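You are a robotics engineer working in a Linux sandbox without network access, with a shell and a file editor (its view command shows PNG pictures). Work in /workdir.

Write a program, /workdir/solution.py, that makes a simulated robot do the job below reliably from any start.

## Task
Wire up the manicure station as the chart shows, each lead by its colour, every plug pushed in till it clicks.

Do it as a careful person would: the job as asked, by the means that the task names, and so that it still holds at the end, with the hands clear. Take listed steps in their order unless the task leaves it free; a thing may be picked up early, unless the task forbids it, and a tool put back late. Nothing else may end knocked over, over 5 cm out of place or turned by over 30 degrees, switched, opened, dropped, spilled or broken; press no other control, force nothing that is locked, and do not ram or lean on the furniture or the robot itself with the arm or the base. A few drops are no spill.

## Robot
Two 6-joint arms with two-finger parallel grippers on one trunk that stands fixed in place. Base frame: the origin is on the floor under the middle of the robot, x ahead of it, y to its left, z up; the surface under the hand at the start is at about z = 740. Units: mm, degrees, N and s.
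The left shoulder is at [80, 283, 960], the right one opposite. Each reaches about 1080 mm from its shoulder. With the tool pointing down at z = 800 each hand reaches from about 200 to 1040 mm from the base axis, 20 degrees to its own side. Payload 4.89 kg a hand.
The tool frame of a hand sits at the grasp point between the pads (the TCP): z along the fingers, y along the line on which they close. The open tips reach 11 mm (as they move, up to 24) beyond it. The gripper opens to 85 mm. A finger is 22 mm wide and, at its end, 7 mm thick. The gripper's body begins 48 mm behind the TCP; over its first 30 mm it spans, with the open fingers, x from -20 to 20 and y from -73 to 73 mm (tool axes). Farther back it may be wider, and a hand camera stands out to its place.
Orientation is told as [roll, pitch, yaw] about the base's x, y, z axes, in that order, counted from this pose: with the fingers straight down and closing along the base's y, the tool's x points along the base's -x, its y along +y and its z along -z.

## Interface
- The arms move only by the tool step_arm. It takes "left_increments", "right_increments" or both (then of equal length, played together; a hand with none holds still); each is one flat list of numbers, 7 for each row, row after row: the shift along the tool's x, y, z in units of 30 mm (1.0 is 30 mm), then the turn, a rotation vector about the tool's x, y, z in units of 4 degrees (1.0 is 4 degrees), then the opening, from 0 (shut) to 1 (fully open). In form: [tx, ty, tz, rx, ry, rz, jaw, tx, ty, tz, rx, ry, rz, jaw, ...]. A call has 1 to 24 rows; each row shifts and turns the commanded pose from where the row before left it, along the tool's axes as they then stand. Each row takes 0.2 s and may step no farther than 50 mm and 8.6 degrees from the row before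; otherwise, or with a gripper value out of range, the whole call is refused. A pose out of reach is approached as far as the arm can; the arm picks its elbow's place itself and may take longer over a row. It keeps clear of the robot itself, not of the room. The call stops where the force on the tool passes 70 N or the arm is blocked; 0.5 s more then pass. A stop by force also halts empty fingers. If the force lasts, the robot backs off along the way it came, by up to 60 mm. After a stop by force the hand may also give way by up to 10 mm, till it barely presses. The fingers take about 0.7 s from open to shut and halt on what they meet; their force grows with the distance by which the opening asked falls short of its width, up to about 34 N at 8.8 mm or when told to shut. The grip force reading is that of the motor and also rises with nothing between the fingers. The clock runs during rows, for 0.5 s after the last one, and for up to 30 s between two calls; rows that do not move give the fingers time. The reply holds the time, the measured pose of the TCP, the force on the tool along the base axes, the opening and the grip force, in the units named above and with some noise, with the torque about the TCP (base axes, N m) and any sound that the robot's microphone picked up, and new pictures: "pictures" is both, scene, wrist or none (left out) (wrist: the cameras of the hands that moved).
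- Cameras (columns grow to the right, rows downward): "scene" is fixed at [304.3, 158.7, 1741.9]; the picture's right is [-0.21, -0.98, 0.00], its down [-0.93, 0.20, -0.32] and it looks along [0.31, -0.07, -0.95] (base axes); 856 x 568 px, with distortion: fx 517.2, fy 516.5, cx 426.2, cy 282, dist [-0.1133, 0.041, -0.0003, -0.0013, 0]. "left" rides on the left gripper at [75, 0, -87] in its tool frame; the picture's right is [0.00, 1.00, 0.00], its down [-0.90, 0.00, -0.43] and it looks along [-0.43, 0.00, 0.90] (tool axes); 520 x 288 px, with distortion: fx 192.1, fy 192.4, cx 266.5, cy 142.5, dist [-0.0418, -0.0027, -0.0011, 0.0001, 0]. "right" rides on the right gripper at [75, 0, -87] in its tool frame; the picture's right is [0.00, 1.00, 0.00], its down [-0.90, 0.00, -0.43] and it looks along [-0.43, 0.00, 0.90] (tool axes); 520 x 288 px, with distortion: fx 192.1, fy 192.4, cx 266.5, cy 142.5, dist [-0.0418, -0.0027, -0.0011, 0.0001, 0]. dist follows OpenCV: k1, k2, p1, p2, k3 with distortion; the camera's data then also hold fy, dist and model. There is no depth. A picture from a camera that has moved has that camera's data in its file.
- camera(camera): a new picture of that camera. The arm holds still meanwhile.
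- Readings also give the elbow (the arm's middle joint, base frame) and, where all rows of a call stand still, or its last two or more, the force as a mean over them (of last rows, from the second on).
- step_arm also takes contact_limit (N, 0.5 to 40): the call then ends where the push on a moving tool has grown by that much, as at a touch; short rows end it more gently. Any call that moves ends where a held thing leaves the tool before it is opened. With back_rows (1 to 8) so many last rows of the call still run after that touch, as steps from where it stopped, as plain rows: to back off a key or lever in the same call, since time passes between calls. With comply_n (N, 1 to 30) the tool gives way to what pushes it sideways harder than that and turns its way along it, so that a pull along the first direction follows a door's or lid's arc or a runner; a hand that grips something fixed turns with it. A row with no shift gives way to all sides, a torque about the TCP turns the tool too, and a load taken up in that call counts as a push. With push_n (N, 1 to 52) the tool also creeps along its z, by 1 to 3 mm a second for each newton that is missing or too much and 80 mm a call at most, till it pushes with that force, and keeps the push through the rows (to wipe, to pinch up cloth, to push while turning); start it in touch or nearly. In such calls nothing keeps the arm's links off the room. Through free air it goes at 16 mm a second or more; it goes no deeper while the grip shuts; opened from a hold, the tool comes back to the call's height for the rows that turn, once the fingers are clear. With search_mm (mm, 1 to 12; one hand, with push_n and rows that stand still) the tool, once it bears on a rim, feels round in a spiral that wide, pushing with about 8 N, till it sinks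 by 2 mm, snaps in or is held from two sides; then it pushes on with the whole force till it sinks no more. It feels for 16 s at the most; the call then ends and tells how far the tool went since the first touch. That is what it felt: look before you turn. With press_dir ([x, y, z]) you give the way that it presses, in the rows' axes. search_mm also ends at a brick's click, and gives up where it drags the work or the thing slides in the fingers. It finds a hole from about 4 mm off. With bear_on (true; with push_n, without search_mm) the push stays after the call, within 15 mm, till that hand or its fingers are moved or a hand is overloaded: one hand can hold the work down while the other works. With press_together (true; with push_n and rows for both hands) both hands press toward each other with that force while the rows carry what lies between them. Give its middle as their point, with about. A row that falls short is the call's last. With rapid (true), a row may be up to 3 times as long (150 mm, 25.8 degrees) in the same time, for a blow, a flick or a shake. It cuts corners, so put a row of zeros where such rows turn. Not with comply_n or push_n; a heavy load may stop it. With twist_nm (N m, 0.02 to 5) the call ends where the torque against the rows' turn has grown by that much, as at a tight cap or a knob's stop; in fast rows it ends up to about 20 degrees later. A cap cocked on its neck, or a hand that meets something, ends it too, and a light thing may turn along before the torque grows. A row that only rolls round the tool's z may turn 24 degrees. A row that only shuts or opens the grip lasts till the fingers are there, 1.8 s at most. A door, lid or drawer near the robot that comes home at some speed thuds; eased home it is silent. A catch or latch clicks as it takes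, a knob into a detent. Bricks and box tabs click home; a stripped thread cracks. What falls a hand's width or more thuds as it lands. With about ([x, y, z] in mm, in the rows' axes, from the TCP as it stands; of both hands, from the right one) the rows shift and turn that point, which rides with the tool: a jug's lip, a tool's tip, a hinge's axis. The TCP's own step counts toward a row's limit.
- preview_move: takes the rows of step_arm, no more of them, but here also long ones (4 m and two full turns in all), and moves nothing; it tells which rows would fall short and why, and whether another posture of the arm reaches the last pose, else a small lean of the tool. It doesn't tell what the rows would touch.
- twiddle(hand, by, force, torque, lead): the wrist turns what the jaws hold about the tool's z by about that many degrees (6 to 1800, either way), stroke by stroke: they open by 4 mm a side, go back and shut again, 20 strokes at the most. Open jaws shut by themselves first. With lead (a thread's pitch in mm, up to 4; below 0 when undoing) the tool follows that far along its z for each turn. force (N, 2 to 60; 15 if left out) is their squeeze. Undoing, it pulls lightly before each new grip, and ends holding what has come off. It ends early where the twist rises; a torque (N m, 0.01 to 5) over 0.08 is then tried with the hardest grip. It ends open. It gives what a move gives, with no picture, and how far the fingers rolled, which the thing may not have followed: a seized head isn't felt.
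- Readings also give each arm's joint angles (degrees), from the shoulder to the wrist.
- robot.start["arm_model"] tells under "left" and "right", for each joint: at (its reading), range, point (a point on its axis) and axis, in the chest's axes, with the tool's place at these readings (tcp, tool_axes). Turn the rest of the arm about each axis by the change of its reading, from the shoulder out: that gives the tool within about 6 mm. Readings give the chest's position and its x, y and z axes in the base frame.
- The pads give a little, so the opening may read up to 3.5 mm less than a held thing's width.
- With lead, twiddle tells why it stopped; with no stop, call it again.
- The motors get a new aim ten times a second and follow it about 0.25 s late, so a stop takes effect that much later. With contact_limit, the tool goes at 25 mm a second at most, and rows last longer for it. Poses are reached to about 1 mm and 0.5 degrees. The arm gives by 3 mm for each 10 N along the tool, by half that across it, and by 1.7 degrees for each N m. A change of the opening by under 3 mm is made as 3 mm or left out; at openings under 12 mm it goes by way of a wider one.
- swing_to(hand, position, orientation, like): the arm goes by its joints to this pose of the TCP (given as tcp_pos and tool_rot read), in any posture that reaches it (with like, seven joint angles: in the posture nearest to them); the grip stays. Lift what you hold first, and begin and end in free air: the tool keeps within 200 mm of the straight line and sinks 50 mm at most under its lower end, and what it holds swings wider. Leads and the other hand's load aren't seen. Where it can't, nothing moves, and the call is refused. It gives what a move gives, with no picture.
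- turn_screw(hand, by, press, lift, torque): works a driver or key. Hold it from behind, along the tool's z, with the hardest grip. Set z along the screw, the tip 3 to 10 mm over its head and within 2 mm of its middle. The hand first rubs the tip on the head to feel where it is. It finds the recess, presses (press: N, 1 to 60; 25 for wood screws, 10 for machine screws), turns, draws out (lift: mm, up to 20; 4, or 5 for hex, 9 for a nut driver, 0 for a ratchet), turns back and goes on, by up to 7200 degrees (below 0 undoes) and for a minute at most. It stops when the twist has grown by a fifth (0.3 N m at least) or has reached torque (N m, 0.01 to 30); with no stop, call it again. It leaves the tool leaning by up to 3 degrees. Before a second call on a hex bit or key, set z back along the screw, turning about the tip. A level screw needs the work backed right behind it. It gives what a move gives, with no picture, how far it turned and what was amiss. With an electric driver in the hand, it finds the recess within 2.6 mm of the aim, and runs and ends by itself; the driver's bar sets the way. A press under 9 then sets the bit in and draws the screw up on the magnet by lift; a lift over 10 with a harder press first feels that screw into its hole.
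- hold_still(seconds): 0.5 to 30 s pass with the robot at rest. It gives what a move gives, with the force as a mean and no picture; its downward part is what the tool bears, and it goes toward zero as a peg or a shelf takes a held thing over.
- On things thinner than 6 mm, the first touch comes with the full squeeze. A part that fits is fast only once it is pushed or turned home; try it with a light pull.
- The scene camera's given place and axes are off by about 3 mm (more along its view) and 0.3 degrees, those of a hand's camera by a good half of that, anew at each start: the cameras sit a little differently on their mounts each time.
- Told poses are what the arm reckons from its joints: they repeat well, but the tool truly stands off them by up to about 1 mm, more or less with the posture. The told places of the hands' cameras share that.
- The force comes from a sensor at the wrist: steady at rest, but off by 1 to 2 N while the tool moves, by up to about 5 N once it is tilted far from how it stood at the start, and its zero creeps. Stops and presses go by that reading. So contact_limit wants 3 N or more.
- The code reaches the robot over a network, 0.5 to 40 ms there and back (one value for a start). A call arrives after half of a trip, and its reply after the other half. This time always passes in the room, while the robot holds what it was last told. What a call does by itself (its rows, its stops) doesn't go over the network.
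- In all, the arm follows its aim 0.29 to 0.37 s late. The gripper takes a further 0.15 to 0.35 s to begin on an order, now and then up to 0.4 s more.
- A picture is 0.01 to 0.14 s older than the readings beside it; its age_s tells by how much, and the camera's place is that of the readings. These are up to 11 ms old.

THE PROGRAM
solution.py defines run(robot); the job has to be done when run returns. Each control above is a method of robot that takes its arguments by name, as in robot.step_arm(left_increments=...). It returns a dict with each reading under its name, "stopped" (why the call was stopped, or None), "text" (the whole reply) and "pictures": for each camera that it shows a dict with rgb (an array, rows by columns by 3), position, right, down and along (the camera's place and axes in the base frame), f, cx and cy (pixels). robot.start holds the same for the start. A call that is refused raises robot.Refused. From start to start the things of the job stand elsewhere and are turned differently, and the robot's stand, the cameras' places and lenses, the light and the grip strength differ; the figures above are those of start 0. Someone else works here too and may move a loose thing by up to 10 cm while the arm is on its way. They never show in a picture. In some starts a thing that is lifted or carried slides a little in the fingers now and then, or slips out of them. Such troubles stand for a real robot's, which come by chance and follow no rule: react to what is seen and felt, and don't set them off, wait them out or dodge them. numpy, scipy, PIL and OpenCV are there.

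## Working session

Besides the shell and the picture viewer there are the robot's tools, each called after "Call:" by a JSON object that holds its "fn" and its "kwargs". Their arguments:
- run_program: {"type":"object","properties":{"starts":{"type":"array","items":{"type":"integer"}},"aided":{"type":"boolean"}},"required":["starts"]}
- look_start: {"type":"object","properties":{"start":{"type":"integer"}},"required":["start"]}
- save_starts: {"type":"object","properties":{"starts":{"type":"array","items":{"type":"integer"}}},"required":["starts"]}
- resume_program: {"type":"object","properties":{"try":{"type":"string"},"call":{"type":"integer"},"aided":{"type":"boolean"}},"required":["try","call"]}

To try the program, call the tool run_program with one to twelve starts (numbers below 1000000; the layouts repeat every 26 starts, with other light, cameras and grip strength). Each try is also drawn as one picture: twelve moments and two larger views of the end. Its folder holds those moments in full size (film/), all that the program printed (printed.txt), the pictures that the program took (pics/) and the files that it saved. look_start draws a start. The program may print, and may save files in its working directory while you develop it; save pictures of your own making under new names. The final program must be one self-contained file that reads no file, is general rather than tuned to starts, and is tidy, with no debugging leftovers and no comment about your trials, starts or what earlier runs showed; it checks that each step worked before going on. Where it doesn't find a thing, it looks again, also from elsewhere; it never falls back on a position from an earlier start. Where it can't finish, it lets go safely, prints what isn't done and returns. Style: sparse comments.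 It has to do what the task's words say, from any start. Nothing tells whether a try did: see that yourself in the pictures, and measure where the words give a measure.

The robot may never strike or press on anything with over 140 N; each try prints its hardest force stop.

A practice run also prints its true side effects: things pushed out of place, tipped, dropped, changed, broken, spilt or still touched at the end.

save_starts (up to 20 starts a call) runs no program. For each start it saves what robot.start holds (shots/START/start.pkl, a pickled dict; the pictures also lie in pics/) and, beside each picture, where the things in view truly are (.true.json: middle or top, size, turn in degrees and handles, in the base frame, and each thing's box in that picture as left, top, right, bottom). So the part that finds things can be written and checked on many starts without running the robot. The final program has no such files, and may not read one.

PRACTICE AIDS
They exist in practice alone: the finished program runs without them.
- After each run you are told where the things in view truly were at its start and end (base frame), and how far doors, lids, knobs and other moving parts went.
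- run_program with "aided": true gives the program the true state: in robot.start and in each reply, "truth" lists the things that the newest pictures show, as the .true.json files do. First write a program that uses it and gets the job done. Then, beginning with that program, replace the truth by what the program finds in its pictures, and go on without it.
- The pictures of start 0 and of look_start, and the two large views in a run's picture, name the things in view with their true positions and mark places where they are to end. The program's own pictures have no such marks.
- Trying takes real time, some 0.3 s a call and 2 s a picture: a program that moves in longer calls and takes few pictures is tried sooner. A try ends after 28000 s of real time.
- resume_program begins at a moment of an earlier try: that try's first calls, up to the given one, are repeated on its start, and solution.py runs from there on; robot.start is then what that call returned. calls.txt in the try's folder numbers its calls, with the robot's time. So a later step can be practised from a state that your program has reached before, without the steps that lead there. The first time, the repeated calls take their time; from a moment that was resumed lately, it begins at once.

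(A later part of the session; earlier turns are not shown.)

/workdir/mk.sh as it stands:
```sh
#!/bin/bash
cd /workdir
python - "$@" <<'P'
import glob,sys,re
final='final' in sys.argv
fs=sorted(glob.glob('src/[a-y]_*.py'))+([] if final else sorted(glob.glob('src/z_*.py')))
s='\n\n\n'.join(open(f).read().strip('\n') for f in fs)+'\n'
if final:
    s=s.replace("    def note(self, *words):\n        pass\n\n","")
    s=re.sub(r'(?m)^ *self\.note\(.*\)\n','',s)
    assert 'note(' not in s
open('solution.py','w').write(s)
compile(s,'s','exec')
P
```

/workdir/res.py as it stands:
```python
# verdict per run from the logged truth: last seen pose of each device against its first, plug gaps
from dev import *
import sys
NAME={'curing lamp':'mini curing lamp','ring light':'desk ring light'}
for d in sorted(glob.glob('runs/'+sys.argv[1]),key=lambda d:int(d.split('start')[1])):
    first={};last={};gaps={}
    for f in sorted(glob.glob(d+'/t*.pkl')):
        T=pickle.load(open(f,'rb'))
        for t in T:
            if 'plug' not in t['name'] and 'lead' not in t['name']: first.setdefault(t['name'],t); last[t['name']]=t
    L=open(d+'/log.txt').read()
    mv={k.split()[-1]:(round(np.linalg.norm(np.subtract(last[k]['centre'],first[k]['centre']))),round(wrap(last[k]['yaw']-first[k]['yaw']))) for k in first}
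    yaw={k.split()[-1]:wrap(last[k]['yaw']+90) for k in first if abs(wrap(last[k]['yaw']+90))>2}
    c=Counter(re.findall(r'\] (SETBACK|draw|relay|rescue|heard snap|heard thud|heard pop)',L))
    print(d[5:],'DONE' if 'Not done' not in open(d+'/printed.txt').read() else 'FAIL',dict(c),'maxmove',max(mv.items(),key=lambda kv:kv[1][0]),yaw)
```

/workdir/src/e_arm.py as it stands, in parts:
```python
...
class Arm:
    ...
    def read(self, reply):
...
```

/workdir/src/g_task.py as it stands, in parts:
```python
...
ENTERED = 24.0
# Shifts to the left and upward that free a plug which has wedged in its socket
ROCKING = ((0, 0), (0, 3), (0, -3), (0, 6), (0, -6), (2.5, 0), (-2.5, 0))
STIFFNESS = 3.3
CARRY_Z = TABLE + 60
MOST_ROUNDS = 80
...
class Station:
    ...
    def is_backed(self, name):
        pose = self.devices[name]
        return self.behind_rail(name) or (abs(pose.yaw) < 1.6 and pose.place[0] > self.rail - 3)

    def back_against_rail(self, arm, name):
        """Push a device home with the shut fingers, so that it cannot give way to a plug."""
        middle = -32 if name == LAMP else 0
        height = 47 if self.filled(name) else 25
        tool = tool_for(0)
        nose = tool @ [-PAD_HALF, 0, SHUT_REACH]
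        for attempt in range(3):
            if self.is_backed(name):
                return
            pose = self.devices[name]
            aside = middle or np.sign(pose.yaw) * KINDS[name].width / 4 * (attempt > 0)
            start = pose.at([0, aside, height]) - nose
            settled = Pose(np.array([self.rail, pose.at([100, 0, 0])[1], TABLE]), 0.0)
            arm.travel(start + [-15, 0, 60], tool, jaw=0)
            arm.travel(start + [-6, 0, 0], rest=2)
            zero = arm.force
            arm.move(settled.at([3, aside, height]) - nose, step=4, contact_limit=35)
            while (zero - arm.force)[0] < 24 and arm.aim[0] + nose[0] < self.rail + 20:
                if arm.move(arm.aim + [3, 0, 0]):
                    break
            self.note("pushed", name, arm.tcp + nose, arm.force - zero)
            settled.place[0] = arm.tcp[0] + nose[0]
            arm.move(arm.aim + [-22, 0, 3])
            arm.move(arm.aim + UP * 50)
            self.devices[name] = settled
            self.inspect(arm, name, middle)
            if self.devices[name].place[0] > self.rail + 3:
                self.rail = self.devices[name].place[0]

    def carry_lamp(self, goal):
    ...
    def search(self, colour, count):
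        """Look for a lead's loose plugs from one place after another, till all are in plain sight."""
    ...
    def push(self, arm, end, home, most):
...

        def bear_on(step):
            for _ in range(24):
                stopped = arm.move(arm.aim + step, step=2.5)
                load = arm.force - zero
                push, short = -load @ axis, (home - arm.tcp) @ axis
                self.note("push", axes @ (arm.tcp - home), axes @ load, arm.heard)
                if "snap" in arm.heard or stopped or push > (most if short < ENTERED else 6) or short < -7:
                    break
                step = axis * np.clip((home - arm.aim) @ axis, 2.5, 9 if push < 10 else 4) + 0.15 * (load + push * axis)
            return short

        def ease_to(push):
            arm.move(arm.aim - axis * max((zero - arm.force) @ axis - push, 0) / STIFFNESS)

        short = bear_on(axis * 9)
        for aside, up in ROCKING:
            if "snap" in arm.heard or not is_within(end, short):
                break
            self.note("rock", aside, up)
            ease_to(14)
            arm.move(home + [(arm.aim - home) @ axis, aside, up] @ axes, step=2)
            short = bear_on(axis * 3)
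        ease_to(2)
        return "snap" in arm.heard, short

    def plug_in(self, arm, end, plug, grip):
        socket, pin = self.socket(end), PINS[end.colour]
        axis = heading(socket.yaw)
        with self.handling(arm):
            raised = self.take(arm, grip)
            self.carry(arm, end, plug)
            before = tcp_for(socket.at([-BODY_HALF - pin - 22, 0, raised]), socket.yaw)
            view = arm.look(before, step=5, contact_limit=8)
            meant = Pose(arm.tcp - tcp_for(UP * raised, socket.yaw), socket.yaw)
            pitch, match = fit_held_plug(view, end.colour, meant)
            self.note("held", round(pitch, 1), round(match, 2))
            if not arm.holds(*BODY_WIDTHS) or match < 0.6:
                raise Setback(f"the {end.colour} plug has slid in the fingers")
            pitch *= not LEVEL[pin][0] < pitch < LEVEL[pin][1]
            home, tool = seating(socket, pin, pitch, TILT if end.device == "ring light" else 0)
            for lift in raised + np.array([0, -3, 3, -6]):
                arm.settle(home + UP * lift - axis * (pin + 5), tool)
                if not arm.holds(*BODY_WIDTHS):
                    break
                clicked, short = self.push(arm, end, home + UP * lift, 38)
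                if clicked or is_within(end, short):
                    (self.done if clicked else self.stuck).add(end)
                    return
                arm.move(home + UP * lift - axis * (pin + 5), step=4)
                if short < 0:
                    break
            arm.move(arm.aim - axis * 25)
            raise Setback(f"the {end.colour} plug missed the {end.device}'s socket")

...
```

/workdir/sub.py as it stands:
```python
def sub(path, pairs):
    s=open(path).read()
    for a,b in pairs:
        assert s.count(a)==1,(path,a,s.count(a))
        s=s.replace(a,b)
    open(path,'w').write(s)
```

Call:
{"fn": "run_program", "kwargs": {"starts": [19,21,18,8,10,1], "aided": true}}

```text
start 19: the program ran to its end; ended at 1057 s after 707 calls; force stops 0; side effects: none; picture: runs/044_start19/film.png
truly, at the start (base frame, mm): purple lead middle [732.0, 101.0, 743.0]; purple plug middle [850.0, 96.0, 746.0], turned -112.0 degrees; purple plug middle [820.0, 22.0, 746.0], turned -112.0 degrees; yellow lead middle [596.0, 171.0, 741.0]; yellow plug middle [709.0, 204.0, 746.0], turned -93.0 degrees; yellow plug middle [705.0, 124.0, 747.0], turned -93.0 degrees; green lead middle [719.0, -112.0, 743.0]; green plug middle [838.0, -105.0, 746.0], turned -108.0 degrees; green plug middle [812.0, -182.0, 746.0], turned -102.0 degrees; red lead middle [695.0, -82.0, 744.0]; red plug middle [810.0, -62.0, 746.0], turned -97.0 degrees; red plug middle [800.0, -138.0, 746.0], turned -102.0 degrees; blue lead middle [679.0, -305.0, 743.0]; blue plug middle [796.0, -252.0, 746.0], turned -84.0 degrees; blue plug middle [804.0, -332.0, 746.0], turned -84.0 degrees; drill unit middle [947.0, -340.0, 770.0], turned -87.0 degrees
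truly, at the end (base frame, mm): purple lead middle [782.0, 92.0, 754.0]; purple plug middle [885.0, 189.0, 770.0], turned -92.0 degrees; purple plug middle [886.0, 1.0, 770.0], turned -90.0 degrees; yellow lead middle [777.0, 23.0, 753.0]; yellow plug middle [886.0, 93.0, 770.0], turned -89.0 degrees; yellow plug middle [887.0, -39.0, 770.0], turned -90.0 degrees; green lead middle [778.0, -146.0, 753.0]; green plug middle [886.0, -79.0, 770.0], turned -89.0 degrees; green plug middle [887.0, -210.0, 770.0], turned -91.0 degrees; red lead middle [781.0, -218.0, 754.0]; red plug middle [885.0, -119.0, 770.0], turned -90.0 degrees; red plug middle [886.0, -308.0, 770.0], turned -92.0 degrees; blue lead middle [777.0, -418.0, 754.0]; blue plug middle [896.0, -365.0, 770.0], turned -90.0 degrees; blue plug middle [897.0, -475.0, 770.0], turned -90.0 degrees
leant 0 rocks 2 setbacks 0 draws 0 calls 707 sim 1057.1 real 1480

start 21: the program ran to its end; ended at 764 s after 517 calls; force stops 0; side effects: none; picture: runs/044_start21/film.png
truly, at the start (base frame, mm): purple lead middle [670.0, 72.0, 743.0]; purple plug middle [786.0, 95.0, 746.0], turned -99.0 degrees; purple plug middle [774.0, 15.0, 746.0], turned -99.0 degrees; yellow lead middle [632.0, 117.0, 744.0]; yellow plug middle [749.0, 134.0, 746.0], turned -101.0 degrees; yellow plug middle [734.0, 56.0, 746.0], turned -101.0 degrees; green lead middle [646.0, -282.0, 743.0]; green plug middle [750.0, -227.0, 746.0], turned -82.0 degrees; green plug middle [761.0, -307.0, 746.0], turned -82.0 degrees; red lead middle [644.0, -87.0, 743.0]; red plug middle [762.0, -99.0, 746.0], turned -116.0 degrees; red plug middle [727.0, -171.0, 746.0], turned -116.0 degrees; blue lead middle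 [573.0, -395.0, 742.0]; blue plug middle [697.0, -363.0, 746.0], turned -94.0 degrees; blue plug middle [692.0, -443.0, 746.0], turned -94.0 degrees; desk ring light middle [905.0, 95.0, 861.0], turned -90.0 degrees
truly, at the end (base frame, mm): purple lead middle [733.0, 86.0, 753.0]; purple plug middle [836.0, 189.0, 769.0], turned -90.0 degrees; purple plug middle [836.0, -9.0, 770.0], turned -91.0 degrees; yellow lead middle [728.0, 18.0, 753.0]; yellow plug middle [836.0, 94.0, 770.0], turned -89.0 degrees; yellow plug middle [835.0, -50.0, 770.0], turned -90.0 degrees; green lead middle [727.0, -157.0, 753.0]; green plug middle [836.0, -90.0, 770.0], turned -89.0 degrees; green plug middle [836.0, -221.0, 770.0], turned -90.0 degrees; red lead middle [733.0, -235.0, 754.0]; red plug middle [836.0, -130.0, 770.0], turned -90.0 degrees; red plug middle [836.0, -329.0, 770.0], turned -91.0 degrees; blue lead middle [726.0, -431.0, 754.0]; blue plug middle [846.0, -385.0, 770.0], turned -90.0 degrees; blue plug middle [847.0, -471.0, 770.0], turned -90.0 degrees; mini curing lamp middle [906.0, 236.0, 778.0], turned -90.0 degrees
Setback: the purple plug does not click into the curing lamp
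leant 0 rocks 9 setbacks 1 draws 0 calls 517 sim 764.0 real 1204

start 18: the program ran to its end; ended at 661 s after 450 calls; force stops 0; side effects: none; picture: runs/044_start18/film.png
truly, at the start (base frame, mm): purple lead middle [686.0, 199.0, 743.0]; purple plug middle [804.0, 195.0, 746.0], turned -112.0 degrees; purple plug middle [775.0, 121.0, 746.0], turned -112.0 degrees; yellow lead middle [641.0, 376.0, 743.0]; yellow plug middle [758.0, 369.0, 746.0], turned -113.0 degrees; yellow plug middle [727.0, 295.0, 746.0], turned -113.0 degrees; green lead middle [597.0, -179.0, 743.0]; green plug middle [694.0, -115.0, 746.0], turned -77.0 degrees; green plug middle [716.0, -192.0, 746.0], turned -77.0 degrees; red lead middle [623.0, -40.0, 743.0]; red plug middle [713.0, 37.0, 746.0], turned -70.0 degrees; red plug middle [741.0, -38.0, 746.0], turned -70.0 degrees; blue lead middle [582.0, -230.0, 745.0]; blue plug middle [705.0, -265.0, 747.0], turned -123.0 degrees; blue plug middle [660.0, -330.0, 746.0], turned -122.0 degrees; desk ring light middle [905.0, 195.0, 861.0], turned -90.0 degrees
truly, at the end (base frame, mm): purple lead middle [733.0, 195.0, 753.0]; purple plug middle [836.0, 298.0, 770.0], turned -90.0 degrees; purple plug middle [837.0, 101.0, 770.0], turned -90.0 degrees; yellow lead middle [727.0, 126.0, 760.0]; yellow plug middle [836.0, 195.0, 771.0], turned -89.0 degrees; yellow plug middle [837.0, 61.0, 770.0], turned 138.0 degrees; green lead middle [727.0, -44.0, 753.0]; green plug middle [836.0, 20.0, 770.0], turned -89.0 degrees; green plug middle [836.0, -107.0, 770.0], turned -89.0 degrees; red lead middle [733.0, -128.0, 755.0]; red plug middle [835.0, -20.0, 770.0], turned -90.0 degrees; red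 plug middle [835.0, -228.0, 770.0], turned -92.0 degrees; blue lead middle [727.0, -327.0, 754.0]; blue plug middle [847.0, -284.0, 770.0], turned -90.0 degrees; blue plug middle [847.0, -372.0, 770.0], turned -90.0 degrees; mini curing lamp middle [905.0, 346.0, 778.0], turned -89.0 degrees
leant 0 rocks 1 setbacks 0 draws 0 calls 450 sim 660.9 real 988

start 8: the program ran to its end; ended at 786 s after 576 calls; force stops 0; side effects: none; picture: runs/044_start8/film.png
truly, at the start (base frame, mm): purple lead middle [684.0, 126.0, 743.0]; purple plug middle [801.0, 143.0, 746.0], turned -103.0 degrees; purple plug middle [785.0, 64.0, 746.0], turned -102.0 degrees; yellow lead middle [574.0, 182.0, 743.0]; yellow plug middle [652.0, 269.0, 746.0], turned -62.0 degrees; yellow plug middle [695.0, 193.0, 747.0], turned -67.0 degrees; green lead middle [653.0, -186.0, 743.0]; green plug middle [755.0, -126.0, 746.0], turned -79.0 degrees; green plug middle [770.0, -204.0, 746.0], turned -79.0 degrees; red lead middle [624.0, -6.0, 743.0]; red plug middle [739.0, 24.0, 746.0], turned -95.0 degrees; red plug middle [732.0, -56.0, 746.0], turned -95.0 degrees; blue lead middle [594.0, -343.0, 743.0]; blue plug middle [721.0, -324.0, 746.0], turned -100.0 degrees; blue plug middle [707.0, -403.0, 746.0], turned -100.0 degrees; drill unit middle [888.0, -288.0, 770.0], turned -89.0 degrees
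truly, at the end (base frame, mm): purple lead middle [733.0, 137.0, 753.0]; purple plug middle [836.0, 238.0, 769.0], turned -91.0 degrees; purple plug middle [836.0, 43.0, 769.0], turned -91.0 degrees; yellow lead middle [728.0, 69.0, 752.0]; yellow plug middle [836.0, 145.0, 769.0], turned -90.0 degrees; yellow plug middle [836.0, 3.0, 770.0], turned -90.0 degrees; green lead middle [727.0, -103.0, 753.0]; green plug middle [836.0, -37.0, 770.0], turned -90.0 degrees; green plug middle [836.0, -168.0, 770.0], turned -90.0 degrees; red lead middle [731.0, -172.0, 754.0]; red plug middle [836.0, -77.0, 770.0], turned -90.0 degrees; red plug middle [837.0, -259.0, 770.0], turned -91.0 degrees; blue lead middle [726.0, -374.0, 754.0]; blue plug middle [846.0, -315.0, 770.0], turned -90.0 degrees; blue plug middle [846.0, -429.0, 770.0], turned -90.0 degrees; mini curing lamp middle [906.0, 285.0, 778.0], turned -90.0 degrees
Setback: the yellow plug does not click into the ring light
leant 0 rocks 11 setbacks 1 draws 0 calls 576 sim 785.7 real 1282

start 10: the program ran to its end; ended at 728 s after 475 calls; force stops 0; side effects: none; picture: runs/044_start10/film.png
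truly, at the start (base frame, mm): purple lead middle [691.0, 140.0, 743.0]; purple plug middle [780.0, 218.0, 746.0], turned -68.0 degrees; purple plug middle [809.0, 144.0, 746.0], turned -68.0 degrees; yellow lead middle [688.0, 394.0, 743.0]; yellow plug middle [804.0, 374.0, 746.0], turned -120.0 degrees; yellow plug middle [765.0, 304.0, 746.0], turned -120.0 degrees; green lead middle [617.0, -88.0, 742.0]; green plug middle [716.0, -23.0, 746.0], turned -77.0 degrees; green plug middle [735.0, -101.0, 746.0], turned -77.0 degrees; red lead middle [666.0, 22.0, 743.0]; red plug middle [770.0, 80.0, 746.0], turned -81.0 degrees; red plug middle [783.0, 1.0, 746.0], turned -81.0 degrees; blue lead middle [647.0, -211.0, 743.0]; blue plug middle [769.0, -172.0, 746.0], turned -91.0 degrees; blue plug middle [768.0, -252.0, 746.0], turned -91.0 degrees; foot pedal middle [931.0, -365.0, 768.0], turned -91.0 degrees
truly, at the end (base frame, mm): purple lead middle [783.0, 187.0, 755.0]; purple plug middle [886.0, 288.0, 770.0], turned -91.0 degrees; purple plug middle [886.0, 94.0, 770.0], turned -91.0 degrees; yellow lead middle [778.0, 120.0, 753.0]; yellow plug middle [886.0, 195.0, 769.0], turned -90.0 degrees; yellow plug middle [886.0, 54.0, 770.0], turned -90.0 degrees; green lead middle [778.0, -50.0, 753.0]; green plug middle [886.0, 14.0, 770.0], turned -90.0 degrees; green plug middle [887.0, -111.0, 770.0], turned -90.0 degrees; red lead middle [782.0, -128.0, 754.0]; red plug middle [885.0, -26.0, 770.0], turned -90.0 degrees; red plug middle [886.0, -219.0, 769.0], turned -91.0 degrees; blue lead middle [776.0, -318.0, 754.0]; blue plug middle [896.0, -275.0, 770.0], turned -90.0 degrees; blue plug middle [897.0, -365.0, 770.0], turned -89.0 degrees
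leant 0 rocks 2 setbacks 0 draws 0 calls 475 sim 728.2 real 1092

start 1: the program ran to its end; ended at 755 s after 470 calls; force stops 0; side effects: none; picture: runs/044_start1/film.png
truly, at the start (base frame, mm): purple lead middle [575.0, 114.0, 742.0]; purple plug middle [689.0, 145.0, 746.0], turned -95.0 degrees; purple plug middle [682.0, 65.0, 746.0], turned -95.0 degrees; yellow lead middle [620.0, 403.0, 743.0]; yellow plug middle [735.0, 378.0, 746.0], turned -122.0 degrees; yellow plug middle [693.0, 310.0, 746.0], turned -122.0 degrees; green lead middle [598.0, -84.0, 743.0]; green plug middle [711.0, -49.0, 746.0], turned -92.0 degrees; green plug middle [708.0, -129.0, 746.0], turned -92.0 degrees; red lead middle [666.0, 116.0, 747.0]; red plug middle [754.0, 190.0, 746.0], turned -67.0 degrees; red plug middle [785.0, 117.0, 746.0], turned -67.0 degrees; blue lead middle [649.0, -296.0, 743.0]; blue plug middle [763.0, -238.0, 746.0], turned -81.0 degrees; blue plug middle [775.0, -317.0, 746.0], turned -81.0 degrees; drill unit middle [884.0, -185.0, 770.0], turned -87.0 degrees
truly, at the end (base frame, mm): purple lead middle [808.0, 256.0, 754.0]; purple plug middle [969.0, 306.0, 769.0], turned -89.0 degrees; purple plug middle [836.0, 151.0, 770.0], turned -91.0 degrees; yellow lead middle [727.0, 174.0, 752.0]; yellow plug middle [837.0, 245.0, 770.0], turned -90.0 degrees; yellow plug middle [835.0, 111.0, 769.0], turned -90.0 degrees; green lead middle [728.0, 6.0, 753.0]; green plug middle [837.0, 70.0, 770.0], turned -90.0 degrees; green plug middle [836.0, -57.0, 770.0], turned -89.0 degrees; red lead middle [731.0, -65.0, 757.0]; red plug middle [836.0, 30.0, 770.0], turned -90.0 degrees; red plug middle [836.0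, -151.0, 770.0], turned -91.0 degrees; blue lead middle [726.0, -261.0, 754.0]; blue plug middle [846.0, -208.0, 770.0], turned -90.0 degrees; blue plug middle [846.0, -318.0, 770.0], turned -90.0 degrees; desk ring light middle [906.0, 245.0, 861.0], turned -90.0 degrees
leant 0 rocks 0 setbacks 0 draws 0 calls 470 sim 755.0 real 1078
```

```bash
cd /workdir; python3 res.py '044*'; for s in 21 8; do echo == $s; awk '/\] (job|AIM|HALF|rock|gap|SETBACK)/ || /\] push /' runs/044_start$s/log.txt | cut -d']' -f2- | python3 -c "
import sys
L=[l.rstrip() for l in sys.stdin]
blocks=[];cur=[]
for l in L:
    if l.startswith(' job'): blocks.append(cur);cur=[]
    cur.append(l)
blocks.append(cur)
for b in blocks:
    if any('rock' in l for l in b):
        for i,l in enumerate(b):
            if l.startswith(' push') and i+1<len(b) and b[i+1].startswith(' push'): continue
            print(l[:90])
"; done
```

```text
044_start1 DONE {'relay': 3, 'heard snap': 10} maxmove ('lamp', (28, 4)) {}
044_start8 DONE {'relay': 3, 'heard snap': 10, 'SETBACK': 1} maxmove ('shaker', (23, 0)) {}
044_start10 DONE {'relay': 4, 'heard snap': 10} maxmove ('shaker', (36, -10)) {}
044_start18 DONE {'relay': 4, 'heard snap': 10} maxmove ('lamp', (19, -2)) {}
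044_start19 DONE {'relay': 5, 'heard thud': 1, 'heard snap': 10} maxmove ('shaker', (25, -3)) {}
044_start21 DONE {'relay': 3, 'heard snap': 10, 'SETBACK': 1} maxmove ('hub', (25, 3)) {}
== 21
 job <752.7,-11.9 1.2 s0.71> red drill unit POWER
 AIM [0.  0.1 2.4]
 HALF
 push [-5.8 -0.  -2.9] [-17.6  -3.3  -0.9]
 gap red drill unit POWER 6.1 0.2 0.97
 push [-2.5  0.4 -3.1] [-52.5  -2.4   1.7]
 rock 0 0
 push [-1.6  0.1 -3. ] [-56.3  -2.1   2.8]
 rock 0 3
 push [ 0.7 -0.1  1.3] [-16.6  -0.6  -1.4] snap
 job <740.1,275.4 71.5 s0.82> purple curing lamp POWER
 AIM [ 0.   0.2 -1.5]
 HALF
 push [-4.5  0.4  1.8] [-16.3  -0.1   6. ]
 gap purple curing lamp POWER 5.9 -0.1 0.99
 push [-1.2 -0.4 -5.3] [-58.7   2.5   1.7]
 rock 0 0
 push [-1.5 -0.3 -5.2] [-55.1   1.7   1. ]
 rock 0 3
 push [-1.1 -0.2 -1.7] [-57.    2.4   0.7]
 rock 0 -3
 push [-1.3 -0.3 -5.4] [-55.7   2.5   3.1]
 rock 0 6
 push [-0.7 -0.5  2.9] [-56.    2.1   2.1]
 rock 0 -6
 push [-1.4 -0.4 -5.3] [-56.2   2.3   4.6]
 rock 2.5 0
 push [-1.3  0.3 -4.9] [-56.1  -0.1   0.8]
 rock -2.5 0
 push [-1.3 -0.7 -5. ] [-55.8   2.    0.4]
 gap purple curing lamp POWER 5.7 -0.5 0.99
 SETBACK the purple plug does not click into the curing lamp
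 gap purple curing lamp POWER 5.9 -0.5 0.99
 push [ 0.4 -0.5  0.4] [-28.2   2.1   3.1] snap
 gap purple curing lamp POWER 3.0 -0.3 0.99
 gap yellow ring light POWER -0.6 0.1 0.88
 gap green power hub SHAKER 2.0 0.0 0.98
 gap red power hub DRILL 1.0 0.5 0.99
 gap yellow power hub LIGHT 2.1 0.7 0.96
 gap purple power hub LAMP 1.3 0.1 0.97
 gap green polish shaker POWER 0.8 0.6 0.93
 gap blue drill unit PEDAL 3.4 0.1 0.95
 gap red drill unit POWER 0.8 0.1 0.98
 gap blue foot pedal SIGNAL 0.7 -0.3 0.93
== 8
 job <754.5,51.8 3.9 s0.77> red drill unit POWER
 AIM [ 0.  -0.7 -1.9]
 HALF
 push [-6.   0.5  1.4] [-19.4  -0.9   6.1]
 gap red drill unit POWER 5.0 0.6 0.97
 push [-0.9  0.6 -3.2] [-52.   -2.5   1. ]
 rock 0 0
 push [-0.9  0.5 -2.3] [-55.4  -1.1   4.6]
 rock 0 3
 push [1.3 0.3 0.8] [-19.4  -0.8  -0.3] snap
 job <751.1,262.7 59.5 s0.78> yellow ring light POWER
 AIM [ 0.  -0.8 -1.3]
 HALF
 push [-6.   0.2  1.2] [-17.6   1.1   5.7]
 gap yellow ring light POWER 4.9 0.1 0.88
 push [-1.8 -0.8 -5.3] [-53.4   1.3   0.1]
 rock 0 0
 push [-1.7 -0.8 -5.4] [-56.5   2.7   1.1]
 rock 0 3
 push [-1.3 -1.  -1.9] [-56.2   3.4   1.3]
 rock 0 -3
 push [-1.7 -0.9 -5.6] [-57.3   3.7   3. ]
 rock 0 6
 push [-1.2 -0.6  0.6] [-53.6   1.2   1.6]
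 rock 0 -6
 push [-1.  -0.9 -4.4] [-55.6   2.1   6.4]
 rock 2.5 0
 push [-1.  -0.2 -4. ] [-57.    2.8   2.7]
 rock -2.5 0
 push [-0.7 -1.7 -3.7] [-56.4   3.    4. ]
 gap yellow ring light POWER 3.2 -0.1 0.87
 SETBACK the yellow plug does not click into the ring light
 gap yellow ring light POWER 2.9 0.2 0.87
 push [ 0.8 -0.4  1.2] [-31.4   2.3   3.2] snap
 job <734.1,326.8 -3.1 s0.82> purple power hub LAMP
 AIM [ 0.  -1.2 -2. ]
 HALF
 push [-10.6  -0.2   0.6] [-40.5   3.1   5.1]
 HALF
 push [-5.9  0.4 -2.1] [-17.9   2.5   1.1]
 gap purple power hub LAMP 5.9 -0.1 0.95
 push [-2.9 -1.2 -3.2] [-53.8   2.5   1.2]
 rock 0 0
 push [-2.7 -1.2 -3. ] [-56.    3.    2.2]
 rock 0 3
 push [-0.2 -0.6  0.6] [-18.2   1.5  -0.4] snap
```

```bash
cd /workdir; grep -v "\] push\|\] lane\|device\|inspect" runs/044_start19/log.txt | cut -c1-170 | sed -n 1,60p; grep -B8 -A3 thud runs/033_start19/log.txt | cut -c1-170; grep -c thud runs/0[1-4]*/log.txt | grep -v ":0"
```

```text
[3 t6] rail 904.3422516878261
[116 t174] loose purple [<818.2,22.7 -21.3 s0.79>, <848.4,96.4 -18.9 s0.76>]
[118 t177] relay purple [662.3 108.1 764.6] 81
[123 t185] down 15 [ 0.4 -0.5 -0.2] [-0.2  0.5  0.9]
[124 t187] shut 3.2
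[139 t218] loose yellow [<725.3,239.8 -87.1 s0.79>, <760.6,229.7 -101.0 s0.76>]
[141 t221] relay yellow [782.9 406.6 764.6] -10
[145 t227] down 15 [ 0.6  0.2 -0.1] [0.3 0.2 0.1]
[146 t228] shut 3.2
[148 t233] heard thud
[161 t258] loose purple [<748.3,225.5 5.4 s0.82>, <772.6,189.5 22.0 s0.80>]
[163 t260] relay purple [593.8 149.3 759.7] -66
[167 t267] stopped stopped in row 6 (left hand): the force on the tool changed by as much as was asked; the commanded pose now li
[167 t267] down 15 [-0.1  0.2  4.8] [-0.7  0.1  0.8]
[168 t269] shut 3.2
[184 t299] loose red [<798.1,-138.8 -12.7 s0.81>, <808.9,-62.6 -6.2 s0.81>]
[186 t304] relay red [627.  -66.8 764.6] 69
[191 t312] down 15 [ 0.4 -0.1 -0.2] [0.  0.5 1.8]
[192 t313] shut 3.2
[208 t343] loose blue [<784.7,-254.3 6.9 s0.82>, <792.9,-333.8 5.1 s0.79>]
[210 t345] relay blue [ 611.3 -322.1  764.6] -79
[216 t355] down 15 [ 0.1 -0.   0.1] [ 0.5 -0.5  0.3]
[217 t356] shut 2.9
[232 t386] loose blue [<808.4,-409.3 -7.0 s0.82>, <798.8,-460.0 1.8 s0.81>]
[232 t386] job <808.4,-409.3 -7.0 s0.82> blue drill unit PEDAL
[256 t420] close blue <808.3,-408.6 -7.7 s0.96>
[259 t424] down 30 [0.1 0.1 0.4] [0.  0.8 0.2]
[260 t426] shut 12.7
[264 t432] held -6.0 0.92
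[264 t432] AIM [0.  0.7 1.7]
[272 t442] heard snap
[278 t452] loose blue [<806.2,-462.7 -14.3 s0.80>]
[278 t452] job <806.2,-462.7 -14.3 s0.80> blue foot pedal SIGNAL
[302 t482] close blue <806.7,-462.2 -15.5 s0.94>
[305 t487] down 30 [-0.2 -0.3  0.3] [ 0.6 -0.1 -0.1]
[306 t489] shut 12.7
[310 t494] held -1.7 0.97
[310 t494] AIM [0.  0.5 1.8]
[319 t505] heard snap
[326 t516] loose green [<810.4,-182.6 -13.9 s0.78>, <836.0,-105.4 -16.1 s0.77>]
[326 t516] job <810.4,-182.6 -13.9 s0.78> green polish shaker POWER
[350 t548] close green <811.3,-181.9 -11.8 s0.96>
[354 t553] down 30 [ 0.2  0.1 -0. ] [0.3 0.6 0.2]
[355 t554] shut 12.7
[359 t560] held -0.5 0.93
[359 t560] AIM [0.  0.8 1.2]
[366 t568] heard snap
[373 t576] loose green [<836.9,-107.2 4.0 s0.78>]
[373 t576] job <836.9,-107.2 4.0 s0.78> green power hub SHAKER
[397 t609] close green <838.2,-106.5 1.5 s0.95>
[400 t613] down 30 [-0.1  0.4 -0.8] [ 0.1  0.7 -0.8]
[401 t615] shut 12.7
[405 t621] held -0.8 0.94
[405 t621] AIM [ 0.  -1.4 -1.3]
[408 t623] HALF
[440 t665] gap green power hub SHAKER 5.5 0.1 0.96
[452 t682] rock 0 0
[459 t689] rock 0 3
[462 t692] heard snap
[469 t704] loose red [<791.6,75.9 2.4 s0.79>, <806.6,-11.9 -1.4 s0.78>]
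[571 t912] SETBACK the yellow plug has slid in the fingers
[573 t915] loose yellow [<777.8,197.0 68.3 s0.75>]
[573 t915] job <777.8,197.0 68.3 s0.75> yellow ring light POWER
[575 t918] inspect ring light <901.2,94.8 0.2 s0.87>
[576 t920] close yellow <778.6,197.2 68.0 s0.91>
[577 t923] draw yellow [766.8 163.2 764.6] 77 [696.4 178.2 764.6] 2 15
[581 t931] down 15 [ 0.3 -0.1  0.5] [0.  0.5 0.1]
[582 t932] shut 2.5
[589 t943] heard thud
[590 t944] loose yellow [<689.2,201.7 78.2 s0.83>]
[590 t944] FAKE device ring light [ 0.  61.3  0. ]
[590 t944] job <689.2,201.7 78.2 s0.83> yellow ring light POWER
runs/012_start10/log.txt:1
runs/015_start66/log.txt:1
runs/033_start19/log.txt:1
runs/044_start19/log.txt:1
```

```bash
cd /workdir; grep "device\|rail\|pushed\|inspect" runs/044_start19/log.txt | cut -c1-120 | sed -n 1,26p; for d in runs/044_* runs/035_* runs/033_* runs/032_*; do echo $d $(grep -m1 "\] rail" $d/log.txt | cut -d' ' -f4 | cut -c1-6) $(grep -c pushed $d/log.txt); done; python3 - <<'EOF'
import glob,re,numpy as np
for f in sorted(glob.glob('/workdir/runs/044*/log.txt')):
    L=open(f).read().split('\n')
    for i,l in enumerate(L):
        if '] AIM' in l:
            P=[]
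            for m in L[i+1:]:
                if not re.search(r'\] (push |HALF|heard|rock|stopped)',m): break
                if '] push ' in m:
                    v=[float(x) for x in re.findall(r'-?\d+\.\d*',m.split('push')[1])]; P.append((round(-v[0]),round(-v[3])))
                elif 'rock' in m or 'HALF' in m: P.append(m.split(']')[1])
            if max(p[1] for p in P if isinstance(p,tuple))>30: print(f[14:-8],l.split('AIM')[1],str(P).replace(', ',',')[:330])
EOF
```

```text
[3 t6] device curing lamp <904.0,232.5 -2.2 s0.48>
[3 t6] device ring light <900.5,91.1 0.1 s0.78>
[3 t6] device power hub <900.0,-61.4 0.0 s0.79>
[3 t6] device polish shaker <876.5,-215.5 2.2 s0.67>
[3 t6] device drill unit <892.9,-344.0 2.8 s0.56>
[3 t6] device foot pedal <885.6,-457.5 -9.1 s0.70>
[3 t6] rail 904.3422516878261
[5 t16] inspect curing lamp <901.4,235.8 -1.5 s0.87>
[8 t20] inspect ring light <900.2,94.6 0.1 s0.91>
[12 t26] pushed ring light [901.9  94.5 766.2] [-30.    3.    6.5]
[15 t29] inspect ring light <901.6,94.6 0.2 s0.90>
[18 t37] inspect power hub <900.3,-60.6 -0.4 s0.89>
[22 t43] pushed power hub [901.8 -61.1 766.6] [-30.   -2.8   6.3]
[25 t46] inspect power hub <901.0,-60.7 -0.4 s0.90>
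[29 t52] pushed power hub [ 901.8 -103.   766.1] [-27.8  -3.2   4.7]
[32 t55] inspect power hub <901.1,-60.6 -0.2 s0.89>
[36 t61] pushed power hub [ 902.  -103.3  766. ] [-30.2  -5.9   3.9]
[39 t64] inspect power hub <901.4,-60.5 -0.2 s0.89>
[42 t69] inspect polish shaker <876.2,-215.9 2.3 s0.93>
[46 t76] pushed polish shaker [ 902.2 -211.1  766.1] [-31.3   2.    6.1]
[49 t80] inspect polish shaker <900.5,-211.2 0.3 s0.95>
[53 t87] pushed polish shaker [ 902.  -192.9  764.6] [-27.5  -3.1   2.7]
[56 t90] inspect polish shaker <900.7,-210.5 -0.4 s0.94>
[60 t96] pushed polish shaker [ 902.  -230.2  765.9] [-30.2  -0.1   6. ]
[63 t99] inspect polish shaker <900.7,-210.5 -0.3 s0.95>
[66 t103] inspect drill unit <892.3,-343.5 2.6 s0.94>
runs/044_start1 849.10 5
runs/044_start10 898.48 4
runs/044_start18 851.72 4
runs/044_start19 904.34 38
runs/044_start21 850.72 3
runs/044_start8 851.57 4
runs/035_start174 851.19 5
runs/035_start175 899.39 4
runs/033_start0 751.71 4
runs/033_start14 848.78 5
runs/033_start19 903.45 12
runs/033_start22 901.46 4
runs/033_start5 848.31 4
runs/033_start9 749.74 2
runs/032_start10 898.81 4
runs/032_start17 849.79 4
runs/032_start21 851.80 3
runs/032_start24 898.41 4
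runs/032_start3 899.70 6
runs/032_start7 900.32 3
044_start10  [ 0.  -0.2 -2. ] [(10,13),(10,24),(10,35),(10,41),(10,15),(10,26),(10,32),(10,42),' HALF',(8,6),(4,18)]
044_start19  [ 0.   0.8 -2.7] [' HALF',(10,17),(10,19),(10,28),(10,37),(9,41),(7,7),(5,18),(1,16)]
044_start21  [ 0.   1.1 -2.2] [(10,16),(10,29),(10,34),(10,43),' HALF',(10,13),(8,8),(6,17),(2,14)]
044_start8  [ 0.  -1.2 -2. ] [' HALF',(9,10),(7,16),(12,18),(11,31),(11,36),(11,40),' HALF',(8,7),(6,18)]
```

```bash
cd /workdir; python3 - <<'EOF'
import glob,re,numpy as np
R=[]
for f in sorted(glob.glob('/workdir/runs/044*/log.txt')):
    L=open(f).read().split('\n'); blue=False; held=0
    for i,l in enumerate(L):
        if '] job' in l: blue='blue' in l
        if '] held' in l: held=float(l.split()[3])
        if '] AIM' in l:
            d=[float(x) for x in re.findall(r'-?\d+\.\d*',l.split('AIM')[1])]
            m=next(m for m in L[i+1:] if '] push ' in m)
            v=[float(x) for x in re.findall(r'-?\d+\.\d*',m.split('push')[1])]
            R.append((blue,d[2],held,-v[0],-v[3],v[5],v[2]))
R=np.array(R); np.set_printoptions(precision=1,suppress=True,linewidth=150)
for b in (0,1):
    A=R[R[:,0]==b][:,1:]
    for lo,hi in ((-3,-2),(-2,-1),(1,2),(2,3)):
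        B=A[(A[:,0]>=lo)&(A[:,0]<hi)]
        if len(B): print(b,lo,len(B),'dz,held,short,push,fz,tcpz',B.mean(0),'maxpush',B[:,3].max())
    print(np.polyfit(A[:,0],A[:,4],1), np.polyfit(A[:,0],A[:,5],1))
EOF
```

```text
0 -3 12 dz,held,short,push,fz,tcpz [-2.4 -0.5  8.2  8.6  3.9  1.4] maxpush 16.7
0 -2 17 dz,held,short,push,fz,tcpz [-1.7  1.   8.1  7.5  3.3  1. ] maxpush 13.2
0 1 7 dz,held,short,push,fz,tcpz [ 1.5  0.1  7.7  6.2 -0.5 -0.9] maxpush 10.1
0 2 12 dz,held,short,push,fz,tcpz [ 2.5 -0.3  8.   5.6 -2.2 -1.7] maxpush 6.8
[-1.2  1.1] [-0.6 -0.1]
1 -3 4 dz,held,short,push,fz,tcpz [-2.4 -2.3 26.7  4.8  2.8  1. ] maxpush 15.8
1 -2 3 dz,held,short,push,fz,tcpz [-1.8 -2.6 28.6  8.4  2.5  0.3] maxpush 13.2
1 1 5 dz,held,short,push,fz,tcpz [ 1.6 -4.1 26.1  0.8 -2.1 -0.9] maxpush 1.2
[-1.3 -0.1] [-0.4 -0.2]
```

```bash
cd /workdir; python3 - <<'EOF'
from sub import sub
sub('src/g_task.py',[
("ROCKING = ((0, 0), (0, 3), (0, -3), (0, 6), (0, -6), (2.5, 0), (-2.5, 0))","ROCKING = ((0, 3), (0, -3), (0, 0), (0, 6), (0, -6), (2.5, 0), (-2.5, 0))"),
("def bear_on(step):","def bear_on(step, limit):"),
("push > (most if short < ENTERED else 6)","push > (limit if short < ENTERED else 6)"),
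("short = bear_on(axis * 9)","short = bear_on(axis * 9, min(most, 28))"),
("short = bear_on(axis * 3)","short = bear_on(axis * 3, most)"),
("np.array([0, -3, 3, -6])","np.array([1, -2, 4, -5])"),
("""            if self.devices[name].place[0] > self.rail + 3:
                self.rail = self.devices[name].place[0]
""","""            face, square = self.devices[name].place[0], abs(self.devices[name].yaw) < SQUARE
            if face > self.rail + 3 or (attempt and square and face > self.rail - 8):
                self.rail = face
"""),
("abs(pose.yaw) < 1.6 and","abs(pose.yaw) < SQUARE and"),
("STIFFNESS = 3.3\n","SQUARE = 1.6\nSTIFFNESS = 3.3\n"),
])
EOF
./mk.sh; python3 -c "import solution"; rm -f log.txt
```

```text
(no output)
```

Call:
{"fn": "run_program", "kwargs": {"starts": [45,47,34,42,50,41], "aided": true}}

```text
start 45: the program ran to its end; ended at 797 s after 504 calls; force stops 0; side effects: none; picture: runs/045_start45/film.png
truly, at the start (base frame, mm): purple lead middle [732.0, 101.0, 743.0]; purple plug middle [850.0, 96.0, 746.0], turned -112.0 degrees; purple plug middle [820.0, 22.0, 746.0], turned -112.0 degrees; yellow lead middle [596.0, 171.0, 741.0]; yellow plug middle [709.0, 204.0, 746.0], turned -93.0 degrees; yellow plug middle [705.0, 124.0, 747.0], turned -93.0 degrees; green lead middle [719.0, -112.0, 743.0]; green plug middle [838.0, -104.0, 746.0], turned -108.0 degrees; green plug middle [812.0, -182.0, 746.0], turned -102.0 degrees; red lead middle [695.0, -82.0, 744.0]; red plug middle [810.0, -62.0, 746.0], turned -97.0 degrees; red plug middle [800.0, -138.0, 746.0], turned -102.0 degrees; blue lead middle [679.0, -305.0, 743.0]; blue plug middle [796.0, -252.0, 746.0], turned -84.0 degrees; blue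 plug middle [804.0, -332.0, 746.0], turned -84.0 degrees; foot pedal middle [941.0, -467.0, 768.0], turned -99.0 degrees
truly, at the end (base frame, mm): purple lead middle [782.0, 90.0, 757.0]; purple plug middle [886.0, 0.0, 770.0], turned 89.0 degrees; purple plug middle [886.0, 189.0, 769.0], turned 89.0 degrees; yellow lead middle [778.0, 23.0, 757.0]; yellow plug middle [886.0, -40.0, 770.0], turned 90.0 degrees; yellow plug middle [886.0, 95.0, 770.0], turned 90.0 degrees; green lead middle [778.0, -149.0, 753.0]; green plug middle [886.0, -80.0, 770.0], turned -90.0 degrees; green plug middle [886.0, -212.0, 770.0], turned -88.0 degrees; red lead middle [782.0, -219.0, 755.0]; red plug middle [886.0, -120.0, 770.0], turned -90.0 degrees; red plug middle [886.0, -309.0, 770.0], turned -91.0 degrees; blue lead middle [777.0, -418.0, 754.0]; blue plug middle [897.0, -365.0, 770.0], turned -90.0 degrees; blue plug middle [897.0, -475.0, 770.0], turned -90.0 degrees
leant 0 rocks 2 setbacks 0 draws 0 calls 504 sim 796.7 real 1244

start 47: the program ran to its end; ended at 665 s after 438 calls; force stops 0; side effects: none; picture: runs/045_start47/film.png
truly, at the start (base frame, mm): purple lead middle [670.0, 72.0, 743.0]; purple plug middle [786.0, 95.0, 746.0], turned -99.0 degrees; purple plug middle [774.0, 15.0, 746.0], turned -99.0 degrees; yellow lead middle [632.0, 117.0, 744.0]; yellow plug middle [749.0, 134.0, 746.0], turned -101.0 degrees; yellow plug middle [734.0, 56.0, 746.0], turned -101.0 degrees; green lead middle [646.0, -282.0, 743.0]; green plug middle [750.0, -227.0, 746.0], turned -82.0 degrees; green plug middle [761.0, -307.0, 746.0], turned -82.0 degrees; red lead middle [644.0, -87.0, 743.0]; red plug middle [762.0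, -99.0, 746.0], turned -116.0 degrees; red plug middle [727.0, -171.0, 746.0], turned -116.0 degrees; blue lead middle [573.0, -395.0, 742.0]; blue plug middle [697.0, -363.0, 746.0], turned -94.0 degrees; blue plug middle [692.0, -443.0, 746.0], turned -94.0 degrees; desk ring light middle [905.0, 95.0, 861.0], turned -90.0 degrees
truly, at the end (base frame, mm): purple lead middle [733.0, 86.0, 755.0]; purple plug middle [837.0, 187.0, 770.0], turned -90.0 degrees; purple plug middle [836.0, -11.0, 770.0], turned -90.0 degrees; yellow lead middle [728.0, 17.0, 753.0]; yellow plug middle [835.0, 95.0, 770.0], turned -90.0 degrees; yellow plug middle [836.0, -51.0, 770.0], turned -90.0 degrees; green lead middle [728.0, -156.0, 753.0]; green plug middle [837.0, -91.0, 770.0], turned -90.0 degrees; green plug middle [836.0, -220.0, 770.0], turned -92.0 degrees; red lead middle [733.0, -234.0, 753.0]; red plug middle [837.0, -131.0, 770.0], turned -89.0 degrees; red plug middle [836.0, -329.0, 769.0], turned -92.0 degrees; blue lead middle [725.0, -431.0, 754.0]; blue plug middle [845.0, -385.0, 770.0], turned -90.0 degrees; blue plug middle [846.0, -471.0, 770.0], turned -90.0 degrees; mini curing lamp middle [906.0, 235.0, 778.0], turned -90.0 degrees
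leant 0 rocks 1 setbacks 0 draws 0 calls 438 sim 664.6 real 1046

start 34: the program ran to its end; ended at 649 s after 417 calls; force stops 0; side effects: none; picture: runs/045_start34/film.png
truly, at the start (base frame, mm): purple lead middle [684.0, 126.0, 743.0]; purple plug middle [801.0, 143.0, 746.0], turned -103.0 degrees; purple plug middle [785.0, 64.0, 746.0], turned -102.0 degrees; yellow lead middle [574.0, 182.0, 743.0]; yellow plug middle [652.0, 269.0, 746.0], turned -62.0 degrees; yellow plug middle [695.0, 193.0, 747.0], turned -67.0 degrees; green lead middle [653.0, -186.0, 743.0]; green plug middle [755.0, -126.0, 746.0], turned -79.0 degrees; green plug middle [770.0, -204.0, 746.0], turned -79.0 degrees; red lead middle [624.0, -6.0, 743.0]; red plug middle [739.0, 24.0, 746.0], turned -95.0 degrees; red plug middle [732.0, -56.0, 746.0], turned -95.0 degrees; blue lead middle [594.0, -343.0, 743.0]; blue plug middle [721.0, -324.0, 746.0], turned -100.0 degrees; blue plug middle [707.0, -403.0, 746.0], turned -100.0 degrees; drill unit middle [888.0, -288.0, 770.0], turned -89.0 degrees
truly, at the end (base frame, mm): purple lead middle [733.0, 136.0, 754.0]; purple plug middle [837.0, 238.0, 770.0], turned -89.0 degrees; purple plug middle [837.0, 44.0, 770.0], turned -90.0 degrees; yellow lead middle [728.0, 70.0, 753.0]; yellow plug middle [835.0, 145.0, 770.0], turned -90.0 degrees; yellow plug middle [837.0, 4.0, 770.0], turned -90.0 degrees; green lead middle [727.0, -102.0, 754.0]; green plug middle [836.0, -36.0, 770.0], turned -89.0 degrees; green plug middle [835.0, -167.0, 770.0], turned -90.0 degrees; red lead middle [731.0, -173.0, 754.0]; red plug middle [835.0, -76.0, 770.0], turned -90.0 degrees; red plug middle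 [837.0, -259.0, 770.0], turned -90.0 degrees; blue lead middle [726.0, -373.0, 755.0]; blue plug middle [846.0, -315.0, 770.0], turned -90.0 degrees; blue plug middle [847.0, -428.0, 770.0], turned -90.0 degrees; mini curing lamp middle [906.0, 285.0, 778.0], turned -90.0 degrees
leant 0 rocks 1 setbacks 0 draws 0 calls 417 sim 649.0 real 1006

start 42: the program ran to its end; ended at 735 s after 477 calls; force stops 0; side effects: none; picture: runs/045_start42/film.png
truly, at the start (base frame, mm): purple lead middle [679.0, 148.0, 744.0]; purple plug middle [795.0, 170.0, 746.0], turned -99.0 degrees; purple plug middle [783.0, 91.0, 746.0], turned -99.0 degrees; yellow lead middle [626.0, 239.0, 743.0]; yellow plug middle [743.0, 251.0, 746.0], turned -102.0 degrees; yellow plug middle [723.0, 166.0, 746.0], turned -106.0 degrees; green lead middle [644.0, -260.0, 743.0]; green plug middle [725.0, -174.0, 746.0], turned -64.0 degrees; green plug middle [760.0, -245.0, 746.0], turned -63.0 degrees; red lead middle [662.0, 30.0, 743.0]; red plug middle [778.0, 52.0, 746.0], turned -99.0 degrees; red plug middle [765.0, -27.0, 746.0], turned -99.0 degrees; blue lead middle [601.0, -353.0, 744.0]; blue plug middle [728.0, -332.0, 747.0], turned -99.0 degrees; blue plug middle [715.0, -411.0, 746.0], turned -99.0 degrees; drill unit middle [888.0, -308.0, 770.0], turned -92.0 degrees
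truly, at the end (base frame, mm): purple lead middle [732.0, 141.0, 755.0]; purple plug middle [837.0, 238.0, 770.0], turned -91.0 degrees; purple plug middle [836.0, 51.0, 770.0], turned -90.0 degrees; yellow lead middle [728.0, 77.0, 753.0]; yellow plug middle [836.0, 145.0, 770.0], turned -90.0 degrees; yellow plug middle [836.0, 11.0, 770.0], turned -90.0 degrees; green lead middle [727.0, -95.0, 753.0]; green plug middle [835.0, -30.0, 770.0], turned -89.0 degrees; green plug middle [836.0, -157.0, 770.0], turned -90.0 degrees; red lead middle [735.0, -180.0, 754.0]; red plug middle [836.0, -70.0, 770.0], turned -90.0 degrees; red plug middle [835.0, -281.0, 770.0], turned -91.0 degrees; blue lead middle [727.0, -391.0, 754.0]; blue plug middle [847.0, -337.0, 770.0], turned -90.0 degrees; blue plug middle [847.0, -441.0, 770.0], turned -90.0 degrees; mini curing lamp middle [906.0, 285.0, 778.0], turned -90.0 degrees
Setback: the left arm does not reach its aim
leant 0 rocks 0 setbacks 1 draws 1 calls 477 sim 735.0 real 1108

start 50: the program ran to its end; ended at 723 s after 458 calls; force stops 1, the hardest at 70 N; side effects: none; picture: runs/045_start50/film.png
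truly, at the start (base frame, mm): purple lead middle [650.0, 167.0, 743.0]; purple plug middle [757.0, 216.0, 746.0], turned -85.0 degrees; purple plug middle [764.0, 136.0, 746.0], turned -85.0 degrees; yellow lead middle [662.0, 385.0, 743.0]; yellow plug middle [780.0, 379.0, 746.0], turned -112.0 degrees; yellow plug middle [750.0, 305.0, 746.0], turned -112.0 degrees; green lead middle [717.0, -87.0, 743.0]; green plug middle [835.0, -82.0, 746.0], turned -107.0 degrees; green plug middle [811.0, -158.0, 746.0], turned -107.0 degrees; red lead middle [683.0, 44.0, 743.0]; red plug middle [791.0, 93.0, 746.0], turned -86.0 degrees; red plug middle [797.0, 13.0, 746.0], turned -86.0 degrees; blue lead middle [595.0, -272.0, 741.0]; blue plug middle [688.0, -184.0, 746.0], turned -65.0 degrees; blue plug middle [722.0, -257.0, 746.0], turned -65.0 degrees; drill unit middle [942.0, -205.0, 770.0], turned -98.0 degrees
truly, at the end (base frame, mm): purple lead middle [783.0, 246.0, 754.0]; purple plug middle [886.0, 351.0, 770.0], turned -89.0 degrees; purple plug middle [887.0, 149.0, 770.0], turned -90.0 degrees; yellow lead middle [778.0, 172.0, 753.0]; yellow plug middle [886.0, 245.0, 770.0], turned -90.0 degrees; yellow plug middle [886.0, 109.0, 769.0], turned -91.0 degrees; green lead middle [777.0, 6.0, 753.0]; green plug middle [887.0, 69.0, 770.0], turned -90.0 degrees; green plug middle [885.0, -56.0, 770.0], turned -90.0 degrees; red lead middle [785.0, -82.0, 754.0]; red plug middle [887.0, 29.0, 770.0], turned -90.0 degrees; red plug middle [887.0, -184.0, 770.0], turned -91.0 degrees; blue lead middle [776.0, -289.0, 754.0]; blue plug middle [896.0, -240.0, 770.0], turned -90.0 degrees; blue plug middle [896.0, -322.0, 770.0], turned -90.0 degrees
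leant 0 rocks 1 setbacks 0 draws 0 calls 458 sim 722.6 real 1113

start 41: the program ran to its end; ended at 623 s after 403 calls; force stops 0; side effects: none; picture: runs/045_start41/film.png
truly, at the start (base frame, mm): purple lead middle [721.0, 184.0, 743.0]; purple plug middle [840.0, 185.0, 746.0], turned -109.0 degrees; purple plug middle [813.0, 109.0, 746.0], turned -109.0 degrees; yellow lead middle [688.0, 243.0, 744.0]; yellow plug middle [781.0, 316.0, 746.0], turned -71.0 degrees; yellow plug middle [807.0, 241.0, 747.0], turned -71.0 degrees; green lead middle [738.0, -106.0, 743.0]; green plug middle [853.0, -81.0, 746.0], turned -97.0 degrees; green plug middle [843.0, -160.0, 746.0], turned -97.0 degrees; red lead middle [674.0, 79.0, 743.0]; red plug middle [789.0, 50.0, 746.0], turned -124.0 degrees; red plug middle [744.0, -16.0, 746.0], turned -124.0 degrees; blue lead middle [685.0, -392.0, 743.0]; blue plug middle [777.0, -303.0, 746.0], turned -65.0 degrees; blue plug middle [812.0, -376.0, 746.0], turned -65.0 degrees; drill unit middle [953.0, -247.0, 770.0], turned -93.0 degrees
truly, at the end (base frame, mm): purple lead middle [782.0, 190.0, 754.0]; purple plug middle [887.0, 288.0, 770.0], turned -90.0 degrees; purple plug middle [886.0, 101.0, 770.0], turned -90.0 degrees; yellow lead middle [778.0, 123.0, 754.0]; yellow plug middle [887.0, 195.0, 770.0], turned -90.0 degrees; yellow plug middle [887.0, 61.0, 770.0], turned -90.0 degrees; green lead middle [778.0, -45.0, 753.0]; green plug middle [886.0, 20.0, 770.0], turned -89.0 degrees; green plug middle [887.0, -106.0, 770.0], turned -90.0 degrees; red lead middle [784.0, -125.0, 755.0]; red plug middle [886.0, -20.0, 770.0], turned -90.0 degrees; red plug middle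 [887.0, -220.0, 770.0], turned -91.0 degrees; blue lead middle [776.0, -316.0, 754.0]; blue plug middle [897.0, -276.0, 770.0], turned -90.0 degrees; blue plug middle [897.0, -360.0, 770.0], turned -90.0 degrees
leant 0 rocks 1 setbacks 0 draws 0 calls 403 sim 623.1 real 947
```

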